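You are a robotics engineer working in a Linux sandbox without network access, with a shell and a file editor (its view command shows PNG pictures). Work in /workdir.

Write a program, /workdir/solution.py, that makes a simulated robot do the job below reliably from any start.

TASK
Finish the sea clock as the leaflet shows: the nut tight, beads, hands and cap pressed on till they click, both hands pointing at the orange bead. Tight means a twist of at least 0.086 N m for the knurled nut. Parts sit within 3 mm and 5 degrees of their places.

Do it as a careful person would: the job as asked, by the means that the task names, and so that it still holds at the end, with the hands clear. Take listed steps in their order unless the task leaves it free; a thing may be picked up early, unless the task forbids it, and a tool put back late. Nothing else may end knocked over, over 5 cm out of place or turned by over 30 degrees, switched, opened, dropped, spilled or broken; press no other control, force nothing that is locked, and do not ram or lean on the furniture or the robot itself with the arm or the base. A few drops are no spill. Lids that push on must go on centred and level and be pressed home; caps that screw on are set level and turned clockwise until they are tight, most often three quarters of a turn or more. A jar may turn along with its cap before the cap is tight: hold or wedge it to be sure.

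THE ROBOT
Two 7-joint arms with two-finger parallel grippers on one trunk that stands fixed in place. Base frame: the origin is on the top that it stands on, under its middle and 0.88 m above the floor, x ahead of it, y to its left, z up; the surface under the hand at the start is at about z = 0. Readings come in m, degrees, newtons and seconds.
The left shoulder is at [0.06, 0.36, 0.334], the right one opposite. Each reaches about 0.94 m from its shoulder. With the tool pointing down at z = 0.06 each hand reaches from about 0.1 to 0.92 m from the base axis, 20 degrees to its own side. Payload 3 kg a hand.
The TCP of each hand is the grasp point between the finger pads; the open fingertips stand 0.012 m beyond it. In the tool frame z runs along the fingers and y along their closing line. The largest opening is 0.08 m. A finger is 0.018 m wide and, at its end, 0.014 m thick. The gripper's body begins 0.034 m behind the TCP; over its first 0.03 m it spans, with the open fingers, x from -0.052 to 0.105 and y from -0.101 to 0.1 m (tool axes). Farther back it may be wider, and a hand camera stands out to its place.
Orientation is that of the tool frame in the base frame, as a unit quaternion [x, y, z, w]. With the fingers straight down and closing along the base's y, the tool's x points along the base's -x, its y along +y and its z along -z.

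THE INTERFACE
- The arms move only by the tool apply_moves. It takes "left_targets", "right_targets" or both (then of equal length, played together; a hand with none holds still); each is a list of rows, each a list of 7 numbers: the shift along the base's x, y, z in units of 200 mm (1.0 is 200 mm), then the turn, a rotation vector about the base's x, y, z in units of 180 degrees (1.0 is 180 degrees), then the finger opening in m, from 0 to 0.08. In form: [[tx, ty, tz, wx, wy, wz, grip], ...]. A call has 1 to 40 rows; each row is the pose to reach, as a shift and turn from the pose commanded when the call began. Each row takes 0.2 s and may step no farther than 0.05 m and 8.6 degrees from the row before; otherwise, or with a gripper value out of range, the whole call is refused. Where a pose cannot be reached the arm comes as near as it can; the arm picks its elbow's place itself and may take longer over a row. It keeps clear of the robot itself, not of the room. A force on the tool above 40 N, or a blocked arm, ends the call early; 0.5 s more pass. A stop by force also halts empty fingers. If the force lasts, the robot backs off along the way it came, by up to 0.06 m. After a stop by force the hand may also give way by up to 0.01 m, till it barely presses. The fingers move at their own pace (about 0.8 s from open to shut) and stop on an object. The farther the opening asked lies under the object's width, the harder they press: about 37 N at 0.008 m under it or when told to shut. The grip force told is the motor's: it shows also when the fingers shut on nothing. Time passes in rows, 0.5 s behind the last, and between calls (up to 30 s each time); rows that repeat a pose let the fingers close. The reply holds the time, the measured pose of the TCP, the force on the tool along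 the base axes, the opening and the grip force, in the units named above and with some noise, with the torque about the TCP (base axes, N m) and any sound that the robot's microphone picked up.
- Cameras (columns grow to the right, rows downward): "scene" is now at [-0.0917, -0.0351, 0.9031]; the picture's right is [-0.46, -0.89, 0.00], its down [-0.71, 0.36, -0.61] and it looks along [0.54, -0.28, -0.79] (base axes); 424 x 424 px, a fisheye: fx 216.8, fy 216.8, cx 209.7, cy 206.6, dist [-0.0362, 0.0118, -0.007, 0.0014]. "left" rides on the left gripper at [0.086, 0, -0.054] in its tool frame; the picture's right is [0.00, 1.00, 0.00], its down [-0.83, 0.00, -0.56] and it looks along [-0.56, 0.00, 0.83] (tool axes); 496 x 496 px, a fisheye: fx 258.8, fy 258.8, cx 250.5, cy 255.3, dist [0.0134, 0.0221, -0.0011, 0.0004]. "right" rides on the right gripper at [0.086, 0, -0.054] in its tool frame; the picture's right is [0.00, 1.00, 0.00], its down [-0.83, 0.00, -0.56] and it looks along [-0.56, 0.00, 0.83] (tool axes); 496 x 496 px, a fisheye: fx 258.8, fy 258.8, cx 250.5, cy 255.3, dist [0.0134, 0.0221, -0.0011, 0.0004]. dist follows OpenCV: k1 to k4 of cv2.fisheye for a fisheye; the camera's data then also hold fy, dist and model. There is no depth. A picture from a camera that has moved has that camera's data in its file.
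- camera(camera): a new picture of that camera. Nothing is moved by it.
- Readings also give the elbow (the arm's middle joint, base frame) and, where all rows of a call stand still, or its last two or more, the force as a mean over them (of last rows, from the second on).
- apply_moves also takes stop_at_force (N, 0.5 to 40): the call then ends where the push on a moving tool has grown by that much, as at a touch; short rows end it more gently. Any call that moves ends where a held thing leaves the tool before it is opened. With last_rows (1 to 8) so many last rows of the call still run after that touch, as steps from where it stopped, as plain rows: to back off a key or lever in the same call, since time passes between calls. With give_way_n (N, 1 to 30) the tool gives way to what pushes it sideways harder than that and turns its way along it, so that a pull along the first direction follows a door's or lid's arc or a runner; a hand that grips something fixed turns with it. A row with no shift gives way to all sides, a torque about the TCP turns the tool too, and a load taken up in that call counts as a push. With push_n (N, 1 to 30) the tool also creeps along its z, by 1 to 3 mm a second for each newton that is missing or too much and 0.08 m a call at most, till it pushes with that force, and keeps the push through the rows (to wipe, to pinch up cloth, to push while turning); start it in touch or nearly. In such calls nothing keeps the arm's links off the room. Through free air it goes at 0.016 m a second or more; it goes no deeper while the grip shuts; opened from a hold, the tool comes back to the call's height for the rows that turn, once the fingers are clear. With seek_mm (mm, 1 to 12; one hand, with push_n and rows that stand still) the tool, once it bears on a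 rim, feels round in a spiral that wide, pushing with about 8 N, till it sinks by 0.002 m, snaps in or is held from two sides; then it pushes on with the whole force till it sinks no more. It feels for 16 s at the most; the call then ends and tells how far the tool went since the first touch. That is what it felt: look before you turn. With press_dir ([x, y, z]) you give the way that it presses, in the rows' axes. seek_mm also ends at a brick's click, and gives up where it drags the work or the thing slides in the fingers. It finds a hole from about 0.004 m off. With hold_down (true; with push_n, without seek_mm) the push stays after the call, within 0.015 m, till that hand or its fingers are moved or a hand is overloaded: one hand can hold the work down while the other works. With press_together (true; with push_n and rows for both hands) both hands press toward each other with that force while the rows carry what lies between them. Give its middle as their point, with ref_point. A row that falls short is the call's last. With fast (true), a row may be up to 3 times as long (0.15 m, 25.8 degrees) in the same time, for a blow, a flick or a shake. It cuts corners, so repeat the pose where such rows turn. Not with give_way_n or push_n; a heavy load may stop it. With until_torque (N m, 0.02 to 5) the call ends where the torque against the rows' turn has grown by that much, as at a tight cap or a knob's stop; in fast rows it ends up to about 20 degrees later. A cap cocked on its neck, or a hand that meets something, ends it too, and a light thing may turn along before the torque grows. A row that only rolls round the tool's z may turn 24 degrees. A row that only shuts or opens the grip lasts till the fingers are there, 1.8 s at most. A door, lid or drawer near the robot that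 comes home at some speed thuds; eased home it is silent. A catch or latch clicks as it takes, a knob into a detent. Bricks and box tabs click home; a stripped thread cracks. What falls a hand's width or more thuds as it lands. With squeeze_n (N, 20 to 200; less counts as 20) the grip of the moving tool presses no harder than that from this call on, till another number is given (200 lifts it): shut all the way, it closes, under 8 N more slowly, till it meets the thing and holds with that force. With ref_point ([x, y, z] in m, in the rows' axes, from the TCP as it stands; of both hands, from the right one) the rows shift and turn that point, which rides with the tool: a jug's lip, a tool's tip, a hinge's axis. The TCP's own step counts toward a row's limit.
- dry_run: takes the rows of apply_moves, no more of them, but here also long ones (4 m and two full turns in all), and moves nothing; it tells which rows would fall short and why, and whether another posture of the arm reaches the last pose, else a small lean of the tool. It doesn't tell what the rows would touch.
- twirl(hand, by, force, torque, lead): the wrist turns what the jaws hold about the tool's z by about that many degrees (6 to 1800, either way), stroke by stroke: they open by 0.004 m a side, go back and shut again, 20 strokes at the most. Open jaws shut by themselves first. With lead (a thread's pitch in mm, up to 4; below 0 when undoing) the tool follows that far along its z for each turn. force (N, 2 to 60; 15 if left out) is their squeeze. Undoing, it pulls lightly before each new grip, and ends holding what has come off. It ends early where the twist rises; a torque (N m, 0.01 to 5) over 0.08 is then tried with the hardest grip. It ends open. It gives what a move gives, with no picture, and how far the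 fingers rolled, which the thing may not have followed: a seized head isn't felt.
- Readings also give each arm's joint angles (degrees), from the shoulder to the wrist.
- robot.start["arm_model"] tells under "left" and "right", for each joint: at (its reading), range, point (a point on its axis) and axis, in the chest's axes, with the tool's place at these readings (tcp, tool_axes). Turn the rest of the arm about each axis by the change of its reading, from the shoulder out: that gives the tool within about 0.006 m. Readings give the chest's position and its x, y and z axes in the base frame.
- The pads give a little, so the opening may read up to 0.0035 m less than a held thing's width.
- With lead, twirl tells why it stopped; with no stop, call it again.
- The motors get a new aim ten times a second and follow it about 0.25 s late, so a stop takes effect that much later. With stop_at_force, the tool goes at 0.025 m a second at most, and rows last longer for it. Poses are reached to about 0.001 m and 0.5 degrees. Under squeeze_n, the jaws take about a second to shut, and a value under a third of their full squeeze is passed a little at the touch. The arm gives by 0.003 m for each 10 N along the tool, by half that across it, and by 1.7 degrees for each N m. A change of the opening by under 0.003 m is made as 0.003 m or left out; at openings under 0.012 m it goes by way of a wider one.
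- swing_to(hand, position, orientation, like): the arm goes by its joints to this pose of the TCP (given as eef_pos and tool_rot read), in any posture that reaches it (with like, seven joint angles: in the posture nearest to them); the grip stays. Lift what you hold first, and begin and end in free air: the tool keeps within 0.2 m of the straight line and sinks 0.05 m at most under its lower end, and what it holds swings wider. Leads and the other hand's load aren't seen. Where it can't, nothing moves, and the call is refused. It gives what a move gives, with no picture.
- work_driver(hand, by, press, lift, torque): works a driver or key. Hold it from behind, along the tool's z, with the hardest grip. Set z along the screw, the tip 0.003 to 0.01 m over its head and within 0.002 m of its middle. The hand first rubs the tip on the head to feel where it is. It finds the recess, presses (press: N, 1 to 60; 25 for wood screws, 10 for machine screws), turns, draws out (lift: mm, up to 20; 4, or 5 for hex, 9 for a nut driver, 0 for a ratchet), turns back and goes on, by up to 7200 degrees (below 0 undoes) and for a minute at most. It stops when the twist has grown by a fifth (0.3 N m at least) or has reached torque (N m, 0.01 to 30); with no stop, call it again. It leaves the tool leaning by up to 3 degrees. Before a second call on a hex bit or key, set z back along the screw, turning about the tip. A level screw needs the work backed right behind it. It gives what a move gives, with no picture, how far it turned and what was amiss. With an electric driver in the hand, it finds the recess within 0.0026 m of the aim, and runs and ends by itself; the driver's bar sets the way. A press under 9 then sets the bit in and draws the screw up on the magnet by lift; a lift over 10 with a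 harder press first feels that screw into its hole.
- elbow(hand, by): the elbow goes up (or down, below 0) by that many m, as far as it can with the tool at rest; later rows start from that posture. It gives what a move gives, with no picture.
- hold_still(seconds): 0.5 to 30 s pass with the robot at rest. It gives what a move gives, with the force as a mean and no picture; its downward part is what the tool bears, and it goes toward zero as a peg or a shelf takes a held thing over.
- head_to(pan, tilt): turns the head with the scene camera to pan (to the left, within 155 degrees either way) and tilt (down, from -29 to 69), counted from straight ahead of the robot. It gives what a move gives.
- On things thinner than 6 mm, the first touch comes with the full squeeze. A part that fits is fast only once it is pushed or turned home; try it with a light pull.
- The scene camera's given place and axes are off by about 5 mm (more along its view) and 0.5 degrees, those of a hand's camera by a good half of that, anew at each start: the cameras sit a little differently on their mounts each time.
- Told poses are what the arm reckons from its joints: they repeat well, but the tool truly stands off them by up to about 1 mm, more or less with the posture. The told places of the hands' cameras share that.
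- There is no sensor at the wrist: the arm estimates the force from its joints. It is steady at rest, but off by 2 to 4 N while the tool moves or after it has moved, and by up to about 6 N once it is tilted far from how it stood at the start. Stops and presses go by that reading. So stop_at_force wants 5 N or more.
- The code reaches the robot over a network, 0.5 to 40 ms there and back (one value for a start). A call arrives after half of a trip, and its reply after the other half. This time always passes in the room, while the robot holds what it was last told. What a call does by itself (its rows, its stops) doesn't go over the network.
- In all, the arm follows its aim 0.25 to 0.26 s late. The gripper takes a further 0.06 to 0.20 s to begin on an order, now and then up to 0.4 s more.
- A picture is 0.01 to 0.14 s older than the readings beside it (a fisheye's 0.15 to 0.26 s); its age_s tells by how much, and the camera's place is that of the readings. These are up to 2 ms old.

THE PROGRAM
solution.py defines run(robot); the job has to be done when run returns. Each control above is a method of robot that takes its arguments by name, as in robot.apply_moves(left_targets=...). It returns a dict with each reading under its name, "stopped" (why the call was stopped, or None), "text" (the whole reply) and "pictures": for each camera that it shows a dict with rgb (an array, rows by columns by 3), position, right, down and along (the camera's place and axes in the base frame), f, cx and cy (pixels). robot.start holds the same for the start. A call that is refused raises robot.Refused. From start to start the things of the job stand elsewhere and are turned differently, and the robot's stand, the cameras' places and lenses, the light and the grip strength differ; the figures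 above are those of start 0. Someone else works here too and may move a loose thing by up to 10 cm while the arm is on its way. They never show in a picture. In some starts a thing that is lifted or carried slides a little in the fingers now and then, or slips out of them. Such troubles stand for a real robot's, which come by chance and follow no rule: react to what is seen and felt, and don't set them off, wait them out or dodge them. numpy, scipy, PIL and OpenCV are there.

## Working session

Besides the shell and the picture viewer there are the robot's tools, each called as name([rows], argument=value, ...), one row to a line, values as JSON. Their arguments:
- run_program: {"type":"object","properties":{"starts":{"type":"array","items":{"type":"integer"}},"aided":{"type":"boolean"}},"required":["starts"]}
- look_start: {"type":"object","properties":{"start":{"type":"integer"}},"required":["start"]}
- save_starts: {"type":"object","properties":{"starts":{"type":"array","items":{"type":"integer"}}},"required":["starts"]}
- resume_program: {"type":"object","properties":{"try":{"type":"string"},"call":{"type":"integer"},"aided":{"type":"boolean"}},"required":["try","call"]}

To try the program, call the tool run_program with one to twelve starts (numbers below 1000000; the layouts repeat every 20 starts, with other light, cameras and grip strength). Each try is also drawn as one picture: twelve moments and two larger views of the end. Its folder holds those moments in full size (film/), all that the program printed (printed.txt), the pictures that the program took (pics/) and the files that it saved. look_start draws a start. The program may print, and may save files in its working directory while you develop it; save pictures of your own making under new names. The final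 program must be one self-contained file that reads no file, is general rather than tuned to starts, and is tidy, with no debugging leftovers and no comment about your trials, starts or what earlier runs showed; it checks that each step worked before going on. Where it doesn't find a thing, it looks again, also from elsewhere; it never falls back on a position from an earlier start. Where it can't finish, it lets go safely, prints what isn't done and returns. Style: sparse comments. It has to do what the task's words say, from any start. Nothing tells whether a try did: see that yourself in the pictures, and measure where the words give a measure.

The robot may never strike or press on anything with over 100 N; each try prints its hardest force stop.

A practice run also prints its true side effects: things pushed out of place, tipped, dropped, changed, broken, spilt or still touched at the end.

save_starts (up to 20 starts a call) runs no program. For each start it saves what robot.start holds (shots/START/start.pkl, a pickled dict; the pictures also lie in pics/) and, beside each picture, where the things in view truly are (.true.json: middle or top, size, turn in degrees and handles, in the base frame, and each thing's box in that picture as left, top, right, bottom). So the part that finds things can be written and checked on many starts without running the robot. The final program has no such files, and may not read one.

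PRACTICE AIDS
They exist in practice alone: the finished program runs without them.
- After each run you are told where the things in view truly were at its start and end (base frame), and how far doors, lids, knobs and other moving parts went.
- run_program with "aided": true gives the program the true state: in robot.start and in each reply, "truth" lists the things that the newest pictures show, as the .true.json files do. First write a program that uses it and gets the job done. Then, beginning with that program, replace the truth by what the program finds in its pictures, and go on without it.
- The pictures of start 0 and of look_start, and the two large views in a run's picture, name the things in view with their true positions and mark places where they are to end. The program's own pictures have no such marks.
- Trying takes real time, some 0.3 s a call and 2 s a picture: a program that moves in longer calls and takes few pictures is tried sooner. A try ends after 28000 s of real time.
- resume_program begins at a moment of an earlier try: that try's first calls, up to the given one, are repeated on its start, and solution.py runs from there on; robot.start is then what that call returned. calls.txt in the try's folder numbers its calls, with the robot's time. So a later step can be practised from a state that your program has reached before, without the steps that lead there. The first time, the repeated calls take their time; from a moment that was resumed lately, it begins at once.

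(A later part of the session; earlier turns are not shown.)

View /tmp/o.png

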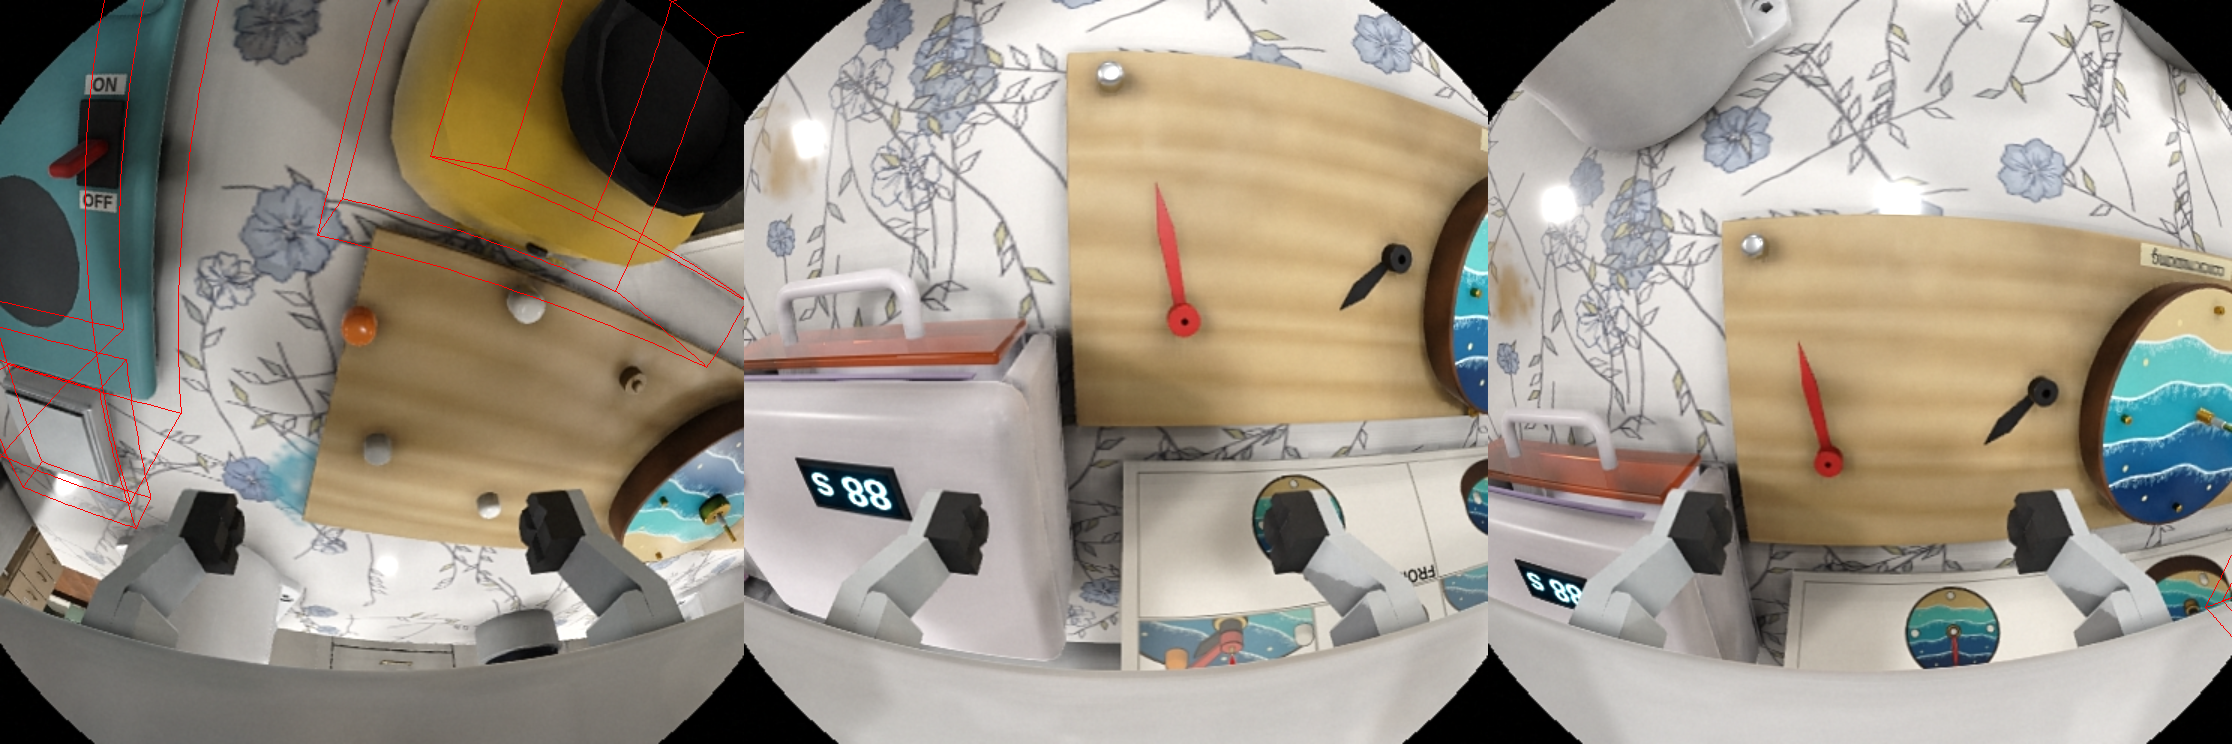

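```bash
cd /workdir && ls && wc -l src/*.py && cat src/a_head.py src/b_view.py src/e_room.py
```

```text
build.sh
dev
log.txt
pics
runs
shots
solution.py
src
start0
   63 src/a_head.py
   96 src/b_view.py
   44 src/c_chain.py
  103 src/d_clock.py
  106 src/e_room.py
  150 src/f_parts.py
  138 src/g_scene.py
  164 src/m_arm.py
  151 src/n_plan.py
  171 src/p_eyes.py
  247 src/r_job.py
 1433 total
"""Finishes the sea clock: washer, nut, four hour beads, both hands and the cap."""
import time
from collections import namedtuple
from itertools import combinations, product

import cv2
import numpy as np
from scipy import ndimage
from scipy.optimize import least_squares
from scipy.spatial.transform import Rotation

UP = np.array([0.0, 0.0, 1.0])
DOWN = np.diag([-1.0, 1.0, -1.0])
Pose = namedtuple('Pose', 'p yaw pitch', defaults=(0.0, 0.0))


class Failed(Exception):
    """A step cannot be finished."""


class Setback(Exception):
    """An attempt went wrong and may be repeated."""


def turn(axis, degrees):
    return cv2.Rodrigues(np.asarray(axis, float) * np.radians(degrees))[0]


def rotvec(R):
    return Rotation.from_matrix(R).as_rotvec(degrees=True)


def attitude(yaw, pitch=0.0):
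    """Fingers down; at yaw 0 the camera is on the robot's side, and pitch raises it."""
    return turn(UP, yaw) @ turn([0, 1, 0], pitch) @ DOWN


def unit(v):
    return v / np.linalg.norm(v, axis=-1, keepdims=True)


def ramp(x, start, end):
    return np.clip((x - start) / (end - start), 0, 1)


def heading(degrees):
    return np.array([np.cos(np.radians(degrees)), np.sin(np.radians(degrees)), 0.0])


def bearing(v):
    return float(np.degrees(np.arctan2(v[1], v[0])))


def wrap(degrees, period=360.0):
    return (degrees + period / 2) % period - period / 2


def at_height(p, z):
    return np.array([p[0], p[1], z])


def flat_distance(a, b):
    return float(np.hypot(a[0] - b[0], a[1] - b[1]))


def blur(image, sigma):
    return cv2.GaussianBlur(np.float32(image), (0, 0), sigma)


def tones(rgb):
    """Red over green, green over blue and brightness, as logarithms."""
    logs = np.log(rgb + 8)
    return np.stack([logs[..., 0] - logs[..., 1], logs[..., 1] - logs[..., 2], logs[..., 1]], -1)


class View:
    """A fisheye picture and its camera's pose, corrected by what is known of the mount."""

    def __init__(self, picture, mount, hidden=()):
        self.rgb = np.asarray(picture['rgb'], np.float32)
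        U, _, Vt = np.linalg.svd(np.column_stack([picture['right'], picture['down'], picture['along']]))
        self.told_R, self.told_eye = U @ Vt, np.array(picture['position'], float)
        self.f = np.array([picture['f'], picture['fy']])
        self.centre = np.array([picture['cx'], picture['cy']])
        self.dist, self.colours = np.array(picture['dist']), {}
        self.correct(mount)
        rows, columns = np.indices(self.rgb.shape[:2])
        free = np.uint8((np.hypot(columns - self.centre[0], rows - self.centre[1]) < 280) & (rows < self.centre[1] + 140))
        for points in hidden:
            cv2.fillConvexPoly(free, cv2.convexHull(np.int32(self.project(points))), 0)
        self.free = cv2.erode(free, np.ones((17, 17)), borderValue=0)
        tone, self.wood = tones(self.rgb[:320:4, ::4]).reshape(-1, 3), np.array([0.18, 0.34, 4.7])
        for _ in range(2):
            wooden = (np.abs(tone - self.wood) < [0.12, 0.14, 0.9]).all(1)
            self.wood = np.median(tone[wooden], axis=0) if wooden.sum() > 200 else self.wood

    def correct(self, mount):
        """The mount holds the camera's shift and turn on the hand, and the error in the arm's height."""
        self.eye = self.told_eye + self.told_R @ mount[:3] + mount[6] * UP
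        self.R = self.told_R @ cv2.Rodrigues(np.array(mount[3:6]))[0]

    def bend(self, t):
        k, s = self.dist, t * t
        return t * (1 + s * (k[0] + s * (k[1] + s * (k[2] + s * k[3]))))

    def project(self, points):
        q = (np.asarray(points) - self.eye) @ self.R
        r = np.hypot(q[..., 0], q[..., 1]) + 1e-12
        return q[..., :2] * (self.bend(np.arctan2(r, q[..., 2])) / r)[..., None] * self.f + self.centre

    def ray(self, pixels):
        m = (np.asarray(pixels, float) - self.centre) / self.f
        d = np.linalg.norm(m, axis=-1) + 1e-12
        t = d.copy()
        for _ in range(12):
            t += d - self.bend(t)
        return np.concatenate([m * (np.sin(t) / d)[..., None], np.cos(t)[..., None]], -1) @ self.R.T

    def on_plane(self, pixels, z):
        d = self.ray(pixels)
        return self.eye + d * ((z - self.eye[2]) / d[..., 2])[..., None]

    def shows(self, points):
        """Whether the points lie in the picture, clear of the hand."""
        column, row = np.moveaxis(np.clip(self.project(points), 0, len(self.free) - 1).astype(int), -1, 0)
        return self.free[row, column] > 0

    def sample(self, points, image=None):
        px = self.project(points).astype(np.float32)
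        px = px.reshape(-1, px.shape[-2], 2)
        out = cv2.remap(self.rgb if image is None else image, px, None, cv2.INTER_LINEAR)
        return out.reshape(np.shape(points)[:-1] + out.shape[2:])

    def alike(self, colour):
        """From 0 to 1, how much each pixel is of that colour; the board's wood tells the light's cast."""
        if colour not in self.colours:
            rgb = blur(self.rgb, 0.6)
            tone = tones(rgb) - self.wood
            tint = tone[..., 0] + 0.14 + 1j * (tone[..., 1] + 0.3)
            strength, hue = np.abs(tint), np.angle(tint, deg=True)
            if colour == 'pale':
                image = ramp(strength, 0.27, 0.08) * ramp(tone[..., 2], -0.8, -0.3)
            elif colour == 'black':
                value = np.log(rgb.max(-1) + 8)
                image = ramp(strength, 0.4, 0.18) * ramp(ndimage.grey_closing(value, 51) - value, 0.25, 0.8)
            elif colour == 'red':
                image = ramp(tint.real - 0.8 * tint.imag, 0.1, 0.55) * ramp(hue, 36, 26)
            elif colour == 'orange':
                image = ramp(tint.real - 0.42 * tint.imag, 0.04, 0.19) * ramp(hue, 18, 32) * ramp(strength, 0.15, 0.4)
            else:
                image = ramp(strength, 0.45, 0.85) * ramp(hue, 58, 68) * ramp(hue, 110, 95)
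            self.colours[colour] = np.float32(image)
        return self.colours[colour]


def grid(centre, half_x, half_y, step):
    """Points of a level patch; rows run along x and columns along y."""
    x, y = (np.arange(-round(h / step), round(h / step) + 1) * step for h in (half_x, half_y))
    return np.stack(np.broadcast_arrays(centre[0] + x[:, None], centre[1] + y[None, :], centre[2]), -1)


BOARD_Z, BOARD_HALF = 0.009, np.array([0.1, 0.29])
BASES = np.array([[0.06, 0.36, 0.0], [0.06, -0.36, 0.0]])

# Room left to the things round the board, in its axes: x from, x to, y from, y to, height, rise along x.
SURROUNDINGS = np.array([
    [0.105, 1.0, -0.30, 0.19, 0.01, 1.45],
    [0.108, 1.0, 0.165, 0.305, 0.073, 0.0],
    [0.135, 1.0, 0.195, 0.275, 0.1, 0.0],
    [-0.03, 1.0, 0.375, 1.0, 0.07, 0.0],
    [0.02, 1.0, 0.41, 1.0, 0.4, 0.0],
    [-0.13, 0.0, 0.41, 1.0, 0.03, 0.0],
    [0.035, 1.0, -1.0, -0.295, 0.105, 0.0],
    [-0.005, 1.0, -1.0, -0.35, 0.05, 0.0],
    [0.21, 1.0, -1.0, 1.0, 1.0, 0.0],
])


def warmth(rgb):
    return (rgb[..., 0] - rgb[..., 2]) / (rgb[..., 0] + rgb[..., 2] + 20)


class Board:
    def __init__(self, centre, yaw):
        self.centre, self.yaw, self.axes = at_height(centre, 0), yaw, turn(UP, yaw)

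    def local(self, points):
        return (points - self.centre) @ self.axes

    def at(self, x, y, z=BOARD_Z):
        return self.centre + self.axes @ [x, y, z]

    def inset(self, points):
        """How far inside the board's edge the points lie."""
        return (BOARD_HALF - np.abs(self.local(points)[..., :2])).min(-1)


def fit_board(views, guesses, gap):
    """Fits the board's outline to the edge between wood and cloth, from the best of the guesses."""
    warm = [blur(warmth(view.rgb), 0.8) for view in views]
    along = np.linspace(-0.96, 0.96, 60)
    rim = np.concatenate([np.c_[np.full(60, s), along, np.zeros(60)] for s in (-1, 1)]
                         + [np.c_[along[::2], np.full(30, s), np.zeros(30)] for s in (-1, 1)])
    outward = np.trunc(rim)
    rim = rim * np.r_[BOARD_HALF, 0] + BOARD_Z * UP

    def contrast(board, gap):
        points = board.centre + np.array([rim - gap * outward, rim + gap * outward]) @ board.axes.T
        steps = np.array([np.subtract(*view.sample(points, image)) for view, image in zip(views, warm)])
        return np.clip(steps, 0, 0.25)[seen].mean()

    seen = np.array([view.shows(guesses[len(guesses) // 2].at(0, 0, 0) + rim) for view in views])
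    board = max(guesses, key=lambda board: contrast(board, gap))
    while gap > 0.0009:
        steps = np.stack(np.mgrid[-2:3, -2:3, -1:2], -1).reshape(-1, 3) * [gap / 3, gap / 3, gap * 100]
        board = max((Board(board.centre + step, board.yaw + step[2]) for step in steps), key=lambda b: contrast(b, gap))
        gap /= 2
    return board if contrast(board, 0.005) > 0.06 else None


def block(x, y, z, step):
    """Points that fill a box."""
    spans = [np.linspace(a, b, int(np.ceil(abs(b - a) / step)) + 1) for a, b in (x, y, z)]
    return np.stack(np.meshgrid(*spans), -1).reshape(-1, 3)


FINGER = np.concatenate([
    block((-0.009, 0.009), (0, 0.014), (0.012, -0.004), 0.005),
    block((-0.012, 0.012), (0.012, 0.027), (-0.018, -0.032), 0.012),
])
BODY = np.concatenate([
    block((-0.019, 0.019), (-0.103, 0.103), (-0.034, -0.034), 0.011),
    block((-0.029, 0.029), (-0.103, 0.103), (-0.1, -0.06), 0.03),
    block((-0.053, -0.03), (-0.017, 0.017), (-0.081, -0.044), 0.012),
    block((-0.04, 0.04), (-0.088, -0.05), (-0.15, -0.112), 0.04),
    [[x, y, z] for y in (-0.013, 0, 0.013)
     for x, z in ((0.091, -0.049), (0.108, -0.072), (0.074, -0.061), (0.091, -0.084), (0.06, -0.075), (0.04, -0.082))],
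    [r * heading(a) + [0, 0, z] for a in range(0, 360, 30) for r, z in ((0.047, -0.11), (0.062, -0.18), (0.062, -0.26))],
])


def fingers(opening):
    one = FINGER + [0, opening / 2, 0]
    return np.concatenate([one, one * [1, -1, 1]])


class Room:
    """What a hand has to keep clear of; posts are upright cylinders (x, y, radius, top)."""

    def __init__(self, board, posts):
        self.board, self.posts = board, np.array(posts)
        slab = [[-BOARD_HALF[0], BOARD_HALF[0], -BOARD_HALF[1], BOARD_HALF[1], BOARD_Z, 0], [-9, 9, -9, 9, 0, 0]]
        self.boxes = np.concatenate([SURROUNDINGS, slab])

    def distances(self, points):
        x, y, z = self.board.local(points).T[:, :, None]
        x0, x1, y0, y1, top, rise = self.boxes.T
        aside = np.maximum(np.maximum(x0 - x, x - x1), np.maximum(y0 - y, y - y1))
        boxes = np.maximum(aside, (z - top - rise * (x - x0)) / np.hypot(1, rise))
        aside = np.linalg.norm(points[:, None, :2] - self.posts[:, :2], axis=-1) - self.posts[:, 2]
        return np.minimum(boxes.min(1), np.maximum(aside, z - self.posts[:, 3]).min(1))

    def gaps(self, p, R, opening):
        """The least distances of the fingers and of the rest of the hand from anything."""
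        return [self.distances(p + points @ R.T).min() for points in (fingers(opening), BODY)]
```

```bash
cd /workdir && cat src/n_plan.py src/m_arm.py && cat dev/plantest.py
```

```text
PITCHES = (0, 15, -15, 30, -25, 45, -32)
YAWS = range(-180, 180, 15)
# A hand's hub is eight-sided: it keeps its direction in the fingers only when it is taken by its flats.
FLATS = (-157.5, -22.5, 22.5, 157.5)
FINGER_GAP, BODY_GAP = 0.0008, 0.004
Plan = namedtuple('Plan', 'arm grasp end')


def tip_depth(pitch):
    """How far the lowest corner of a finger lies under the TCP."""
    return 0.012 * np.cos(np.radians(pitch)) + 0.009 * abs(np.sin(np.radians(pitch)))


def opening_for(kind):
    return round(float(np.hypot(2 * kind.radius, kind.height)) + 0.008, 3)


class Grasp:
    """A way to take a part from above; shift moves the fingers along their width."""

    def __init__(self, part, yaw, pitch, shift=0.0, floor=0.0):
        toe = min(0.0035 if part.upright and not pitch else 0.002, part.kind.height - 0.0045)
        z = max(part.ground + toe, floor + 0.0012) + tip_depth(pitch)
        self.part, self.opening = part, opening_for(part.kind)
        self.pose = Pose(at_height(part.centre, z) + shift * heading(yaw), yaw, pitch)

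    def turned(self, yaw, pitch):
        return attitude(yaw, pitch) @ attitude(*self.pose[1:]).T

    def bringing(self, centre, yaw, pitch):
        """The hand's pose with the part's middle at centre."""
        return Pose(centre + self.turned(yaw, pitch) @ (self.pose.p - self.part.centre), yaw, pitch)

    def carried(self, arm):
        """Where the part's middle is in that arm's hand."""
        return arm.aim + arm.aim_R @ attitude(*self.pose[1:]).T @ (self.part.centre - self.pose.p)

    def lean(self, pitch):
        """By how many degrees the part is off upright with the hand at that pitch."""
        up = (self.turned(0, pitch) @ self.part.axis)[2]
        return np.degrees(np.arccos(np.clip(up if self.part.kind.domed or self.part.kind.blade else abs(up), -1, 1)))


class Planner:
    """Chooses arms and poses; those that have failed are shunned."""

    def __init__(self, watch):
        self.watch, self.scene, self.shunned = watch, watch.scene, []

    def fits(self, arm, pose, room, opening):
        return (not any(arm is other and flat_distance(pose.p, bad.p) < 0.01 and abs(wrap(pose.yaw - bad.yaw)) < 20
                        and pose.pitch == bad.pitch for other, bad in self.shunned)
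                and arm.can_be(pose, room, opening, FINGER_GAP, BODY_GAP))

    def grasps(self, part, pitches):
        """(cost, grasp) for each way to take the part that leaves room for the hand, the best first."""
        room, found = self.scene.room(but=part.centre), []
        floor = min(self.scene.grounds(part.kind, part.centre))
        lying = abs(part.axis[2]) < 0.98
        base = bearing(part.blade if part.blade is not None else part.axis if lying else heading(0))
        for roll, pitch, shift in product(YAWS if part.blade is None else FLATS, pitches, (0.0, 0.003, -0.003, 0.006, -0.006)):
            grasp = Grasp(part, base + roll, pitch, shift, floor)
            finger_gap, body_gap = room.gaps(grasp.pose.p, attitude(base + roll, pitch), grasp.opening)
            if finger_gap > FINGER_GAP and body_gap > BODY_GAP:
                skew = abs(wrap(roll, 180)) * lying
                cost = min(skew, 105 - skew) / 12 + abs(pitch) / 60 + (abs(shift) / 0.004) ** 2
                found.append((cost - min(finger_gap, 0.003) / 0.002 - min(body_gap, 0.02) / 0.008, grasp))
        now = bearing(self.watch.arm.R[:, 1]) - 90
        return sorted(found, key=lambda f: f[0] + abs(wrap(f[1].pose.yaw - now)) / 1000)

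    def stances(self, seat):
        """The most upright pitch at which a seat can be worked, and the yaws open to each arm, the best first."""
        clock = self.scene.clock
        part, room = Part(seat.kind, 1, seat.centre(clock)), self.scene.room(but=seat.centre(clock))

        def cost(pose):
            R = attitude(*pose[1:])
            return flat_distance(pose.p + R @ EYE, clock.centre) - 8 * min(room.gaps(pose.p, R, 0.03)[1], 0.025)

        for pitch in PITCHES:
            grasps = [Grasp(part, yaw, pitch, floor=clock.centre[2]) for yaw in YAWS]
            grasps.sort(key=lambda grasp: cost(grasp.pose) + abs(grasp.pose.yaw) / 2e4)
            yaws = {arm: [g.pose.yaw for g in grasps if self.fits(arm, g.pose, room, g.opening)]
                    for arm in self.watch.by_turns()}
            if any(yaws.values()):
                return pitch, {arm: ways for arm, ways in yaws.items() if ways}
        raise Failed('no arm can get at its place')

    def to_seat(self, part, seat):
        """A plan that takes the part straight to its seat, or None."""
        pitch, yaws = self.stances(seat)
        centre, room = seat.centre(self.scene.clock), self.scene.room(but=part.centre)
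        grasps = self.grasps(part, [pitch]) if part.upright and part.score > CLEAR else []
        pointed = part.blade is not None
        if pointed:
            grasps = [(cost, grasp) for cost, grasp in grasps if heading(grasp.pose.yaw) @ part.blade < 0]
        for best in (1, 99):
            for arm in yaws:
                for cost, grasp in grasps:
                    if cost < grasps[0][0] + best and self.fits(arm, grasp.pose, room, grasp.opening):
                        for yaw in [grasp.pose.yaw + self.scene.clock.noon - bearing(part.blade)] if pointed else yaws[arm]:
                            end = grasp.bringing(centre, yaw, pitch)
                            if self.fits(arm, end._replace(p=end.p + 0.003 * UP), self.scene.room(but=centre), grasp.opening):
                                return Plan(arm, grasp, end)
        return None

    def free_spots(self, part, seat):
        """Places on the board from which the seat's arm could take the part, the roomiest first."""
        pitch, takers = self.stances(seat)
        board, posts = self.scene.board, self.scene.room(but=part.centre).posts
        spots = [board.at(x, y) for x in np.arange(-0.06, 0.061, 0.02) for y in np.arange(-0.25, 0.251, 0.02)]
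        space = [(np.linalg.norm(posts[:, :2] - spot[:2], axis=1) - posts[:, 2]).min() for spot in spots]
        order = np.argsort([abs(board.local(spot)[0]) / 8 + flat_distance(spot, seat.centre(self.scene.clock)) / 15
                            - min(gap, 0.06) for spot, gap in zip(spots, space)])
        return [spots[k] for k in order if space[k] > 0.025 and any(
            arm.chain.inverse(at_height(spots[k], TRAVEL_Z) + 0.015 * side * unit(spots[k] - arm.chain.shoulder), 0, pitch) is not None
            for arm in takers for side in [np.sign(flat_distance(spots[k], arm.chain.shoulder) - 0.5)])][:25]

    def lay_down(self, arm, grasp, pitch, spots):
        """A pose in which the arm can set the part down at one of the spots, or None."""
        part, room = grasp.part, self.scene.room(but=grasp.part.centre)
        for spot, yaw in product(spots, (90, -90, 0, 45, -45, 135, -135, 180)):
            Q = grasp.turned(yaw, pitch)
            laid = Part(part.kind, 1, spot + (part.kind.depth(Q @ part.axis) + 0.0005) * UP, Q @ part.axis,
                        None if part.blade is None else Q @ part.blade)
            end = grasp.bringing(laid.centre, yaw, pitch)
            end = end._replace(p=at_height(end.p, max(end.p[2], BOARD_Z + tip_depth(pitch) + 0.001)))
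            blade = at_height(laid.centre, BOARD_Z + 0.004) + (laid.along_blade() - laid.centre) * [1, 1, 0]
            if (room.distances(blade) > 0.003).all() and room.gaps(end.p, attitude(yaw, pitch), 0.03)[1] > BODY_GAP:
                if self.fits(arm, end, room, grasp.opening):
                    return end
        return None

    def to_board(self, part, seat):
        """A plan that sets the part down on the board, as nearly upright as can be."""
        spots, room = self.free_spots(part, seat), self.scene.room(but=part.centre)
        options = [(cost + max(grasp.lean(pitch) - 12, 0) / 10 + abs(pitch) / 60, grasp, pitch)
                   for cost, grasp in self.grasps(part, PITCHES) for pitch in PITCHES]
        able = {}
        for _, grasp, pitch in sorted(options, key=lambda option: option[0]):
            for arm in self.watch.by_turns():
                if (arm, grasp) not in able:
                    able[arm, grasp] = self.fits(arm, grasp.pose, room, grasp.opening)
                if able[arm, grasp] and able.get((arm, pitch), True):
                    end = self.lay_down(arm, grasp, pitch, spots)
                    if end:
                        return Plan(arm, grasp, end)
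                    able[arm, pitch] = False
        raise Failed('no arm can take it where it lies')


TRAVEL_Z = 0.115
EYE = np.array([0.086, 0.0, -0.054])


class Arm:
    """One arm with its gripper and camera."""

    def __init__(self, robot, hand):
        self.robot, self.hand, self.chain = robot, hand, Chain(robot.start, hand)
        self.mount, self.calibrated, self.holding, self.heard = np.zeros(7), False, False, ''
        self.read(robot.start)
        self.aim, self.aim_R, self.grip = self.pos, self.R, min(self.width, 0.08)
        self.rest = Pose(at_height(self.chain.shoulder + [0.24, 0, 0], 0.62))

    def read(self, reply):
        self.pos, self.q, self.force, self.torque = (
            np.array(reply[f'{self.hand}_{key}']) for key in ('eef_pos', 'joint angles', 'force', 'ft_torque'))
        self.R = Rotation.from_quat(reply[f'{self.hand}_tool_rot']).as_matrix()
        self.width = reply[f'{self.hand}_grip_width']
        self.heard += ''.join(line for line in reply['text'].splitlines() if line.startswith('heard'))

    def arrive(self, reply, p, R):
        self.read(reply)
        self.aim, self.aim_R = (self.pos, self.R) if reply['stopped'] else (p, R)
        if self.holding and (self.width < 0.008 or 'left the tool' in (reply['stopped'] or '')):
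            self.holding = False
            raise Setback('it slipped out of the fingers')
        return reply['stopped']

    def swing(self, p, R, q):
        """Goes by the joints to a pose near the angles q; where that is declined, by rows along the same path."""
        try:
            reply = self.robot.swing_to(hand=self.hand, position=p.tolist(), like=q.tolist(),
                                        orientation=Rotation.from_matrix(R).as_quat().tolist())
        except self.robot.Refused:
            path = [self.chain.forward(x)[:2] for x in np.linspace(self.q, q, 33)[1:-1]] + [(p, R)]
            rows = [[*(a - self.aim) / 0.2, *rotvec(A @ self.aim_R.T) / 180, self.grip] for a, A in path]
            if not self.can_follow(rows):
                return False
            reply = self.robot.apply_moves(**{f'{self.hand}_targets': rows})
        return not self.arrive(reply, p, R)

    def rows(self, p, roll=0.0, step=0.02, rate=20.0):
        n = int(max(1, np.ceil(np.linalg.norm(p - self.aim) / step), np.ceil(abs(roll) / rate)))
        whole = np.r_[(p - self.aim) / 0.2, 0, 0, roll / 180]
        return [(whole * k / n).tolist() + [self.grip] for k in range(1, n + 1)]

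    def move(self, p, roll=0.0, step=0.02, rate=20.0, hold=0, **options):
        """Goes straight to p, rolling about the upright; tells why it stopped, if it did."""
        rows = self.rows(p, roll, step, rate)
        reply = self.robot.apply_moves(**{f'{self.hand}_targets': rows + rows[-1:] * hold}, **options)
        stopped = self.arrive(reply, p, turn(UP, roll) @ self.aim_R)
        if 'push_n' in options:
            self.aim = self.pos
        return stopped

    def seek(self):
        self.move(self.aim, hold=2, push_n=8, seek_mm=3, press_dir=[0, 0, -1])

    def press(self, force, lowest):
        """Presses down step by step until it clicks or the force or the lowest height is reached, then eases off."""
        for _ in range(16):
            if 'snap' in self.heard or self.force[2] > force or self.pos[2] < lowest:
                break
            self.move(self.aim - 0.001 * UP)
        self.lift(self.pos[2] + 0.0005 + max(self.force[2], 0) / 15000)

    def twirl(self, by, torque):
        self.holding = False
        reply = self.robot.twirl(hand=self.hand, by=by, torque=torque, force=15, lead=1.0)
        self.read(reply)
        self.aim, self.aim_R, self.grip = self.pos, self.R, self.width
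        return reply

    def lift(self, z, **options):
        return self.move(at_height(self.aim, z), **options)

    def can_follow(self, rows):
        return 'every row is in reach' in self.robot.dry_run(**{f'{self.hand}_targets': rows})['text']

    def open(self, width):
        changed, self.grip, self.holding = width != self.grip, width, False
        if changed:
            self.move(self.aim)

    def shut(self, squeeze):
        self.grip = 0.0
        self.move(self.aim, squeeze_n=squeeze)
        self.holding = self.width > 0.008
        return self.holding

    def look(self):
        time.sleep(0.3)
        picture = self.robot.camera(camera=self.hand)['pictures'][self.hand]
        hidden = self.pos + fingers(self.width) @ self.R.T
        return View(picture, self.mount, [hidden] if self.holding else np.split(hidden, 2))

    def route(self, pose, room):
        """Joint angles that lead to the pose with the hand clear of the room, or None."""
        def gap(q):
            return min(room.gaps(*self.chain.forward(q)[:2], self.width))

        def clear(a, b):
            least, n = min(0.012, gap(a) - 0.001, gap(b) - 0.001), 2 + int(np.abs(b - a).max() / 6)
            return all(gap(q) > floor for q, floor in zip(np.linspace(a, b, n), np.linspace(least, max(least, 0), n)))

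        def above(p, z):
            out = at_height(room.board.at(0, np.clip(room.board.local(p)[1], -0.2, 0.2)), z) - self.chain.shoulder
            return self.chain.shoulder + out * np.r_[[max(1, 0.34 / np.hypot(*out[:2]))] * 2, 1]

        goal = self.chain.inverse(*pose)
        if goal is None or clear(self.q, goal):
            return goal if goal is None else [goal]
        for z in (0.15, 0.22, 0.33, 0.46):
            first = self.chain.inverse(above(self.pos, z), bearing(self.R[:, 1]) - 90)
            last = self.chain.inverse(above(pose.p, z), pose.yaw)
            for stops in ([first], [last], [first, last]):
                if all(q is not None for q in stops) and all(map(clear, [self.q] + stops, stops + [goal])):
                    return stops + [goal]
        return None

    def travel(self, pose, room):
        """Rises clear of the work and swings to the pose; tells whether it got there."""
        if self.aim[2] < TRAVEL_Z - 0.001:
            self.lift(TRAVEL_Z, step=0.012)
        stops = self.route(pose, room)
        for goal in stops or []:
            legs = max(np.linalg.norm(self.chain.forward(goal)[0] - self.pos) / 0.3, np.abs(goal - self.q).max() / 130)
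            for q in np.linspace(self.q, goal, 2 + int(legs))[1:]:
                last = np.allclose(q, stops[-1])
                if not self.swing(*((pose.p, attitude(*pose[1:])) if last else self.chain.forward(q)[:2]), q):
                    return False
        return bool(stops)

    def can_be(self, pose, room, opening, finger_gap, body_gap):
        """Whether the hand fits at the pose and can come down to it from the height of travel."""
        return (all(np.array(room.gaps(pose.p, attitude(*pose[1:]), opening)) > [finger_gap, body_gap])
                and all(self.chain.inverse(at_height(pose.p, z), *pose[1:]) is not None
                        for z in {pose.p[2], max(pose.p[2], TRAVEL_Z)}))

    def look_from(self, poses, room):
        """A picture from the first of the poses that can be reached, or None."""
        for pose in poses:
            if self.can_be(pose, room, self.width, 0.014, 0.014) and self.travel(pose, room):
                return self.look()
        return None

    def lookouts(self, p, board, aside):
        """Poses that show p, those with the camera straight above p + aside first."""
        now, choices = bearing(self.R[:, 1]) - 90, []
        inward = at_height(board.at(0, np.clip(board.local(p)[1], -0.18, 0.18)) - p - aside, 0)
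        inward /= np.linalg.norm(inward) + 0.01
        for pull, yaw, pitch in product((0.0, 0.02, 0.04, 0.07, 0.1), range(0, 360, 15), (0, 20)):
            R = attitude(yaw, pitch)
            tcp = at_height(p + aside + pull * inward - R @ EYE, TRAVEL_Z)
            x, y, z = (p - tcp) @ R - EYE
            if -0.85 < x / z < 0.15 and abs(y / z) < 0.8:
                choices.append((pull + abs(wrap(yaw - now)) / 2e4 + pitch / 4e3, Pose(tcp, yaw, pitch)))
        return [pose for _, pose in sorted(choices, key=lambda choice: choice[0])]

    def look_at(self, p, room, aside=(0.0, 0.0, 0.0)):
        return self.look_from(self.lookouts(p, room.board, aside), room)
import sys; sys.path.insert(0,'/workdir/dev')
from lib import *
class Dummy:
    def __init__(s,start): s.start=start
def setup(s):
    import json
    start=pickle.load(open(f'/workdir/shots/{s}/start.pkl','rb')); T=start_truth(s)
    allt={t['name']:t for cam in ('scene','left','right') for t in json.load(open(f'/workdir/shots/{s}/pics/000_{cam}.true.json'))['things']}
    c=allt['clock face']; w=[t for t in T if t['name']=='washer'][0]
    yaw=w['yaw']+90; board=Board(np.array(w['centre'])-turn(UP,yaw)@[0.069,0.135,0],yaw)
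    W=Watch(Dummy(start)); W.scene=sc=Scene(board,Clock(at_height(c['centre'],FACE_Z),c['yaw']+90))
    for t in T:
        k=KIND[t['name']]; p=hub(t); g=PEG_Z if k is WASHER else float(sc.ground(p))
        if g==0 and p[2]>0.012: g=BOARD_Z
        sc.parts.append(Part(k,1,at_height(p,g+k.height/2),UP,heading(t['yaw']+90) if k.blade else None))
    return W,sc
if __name__=='__main__':
  for s in map(int,sys.argv[1:]) if sys.argv[1:] else range(20):
    W,sc=setup(s); P=Planner(W); out=[]; t0=time.time()
    for seat in SEATS:
        c=[p for p in sc.parts if p.kind is seat.kind]
        if not c: out.append('(no %s)'%seat.kind.name); sc.to_do.pop(0); continue
        part=c[0]; o=seat.kind.name[:2]+':'; sc.parts.remove(part)
        try:
            for k in range(4):
                sc.parts.append(part); plan=P.to_seat(part,seat); direct=plan is not None
                plan=plan or P.to_board(part,seat); sc.parts.remove(part); W.arm=plan.arm; g=plan.grasp
                o+='%s%d%s'%(plan.arm.hand[0],g.pose.pitch,'' if direct else '/%d>'%plan.end.pitch)
                if direct: break
                Q=g.turned(*plan.end[1:]); cc=plan.end.p+Q@(part.centre-g.pose.p)
                part=Part(part.kind,1,at_height(cc,BOARD_Z+part.kind.height/2),UP,None if part.blade is None else unit(at_height(Q@part.blade,0)))
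            else: o+='LOOP'
        except Failed as e:
            o+='FAIL(%s %s)'%(str(e)[:14],np.round(sc.board.local(part.centre)*1000).astype(int).tolist()); sc.parts=[p for p in sc.parts if p is not part]
        out.append(o); sc.to_do.pop(0)
    print(s,np.round(sc.board.centre[:2]*1000),round(sc.board.yaw),' '.join(out),'%.0fs'%(time.time()-t0),flush=True)
```

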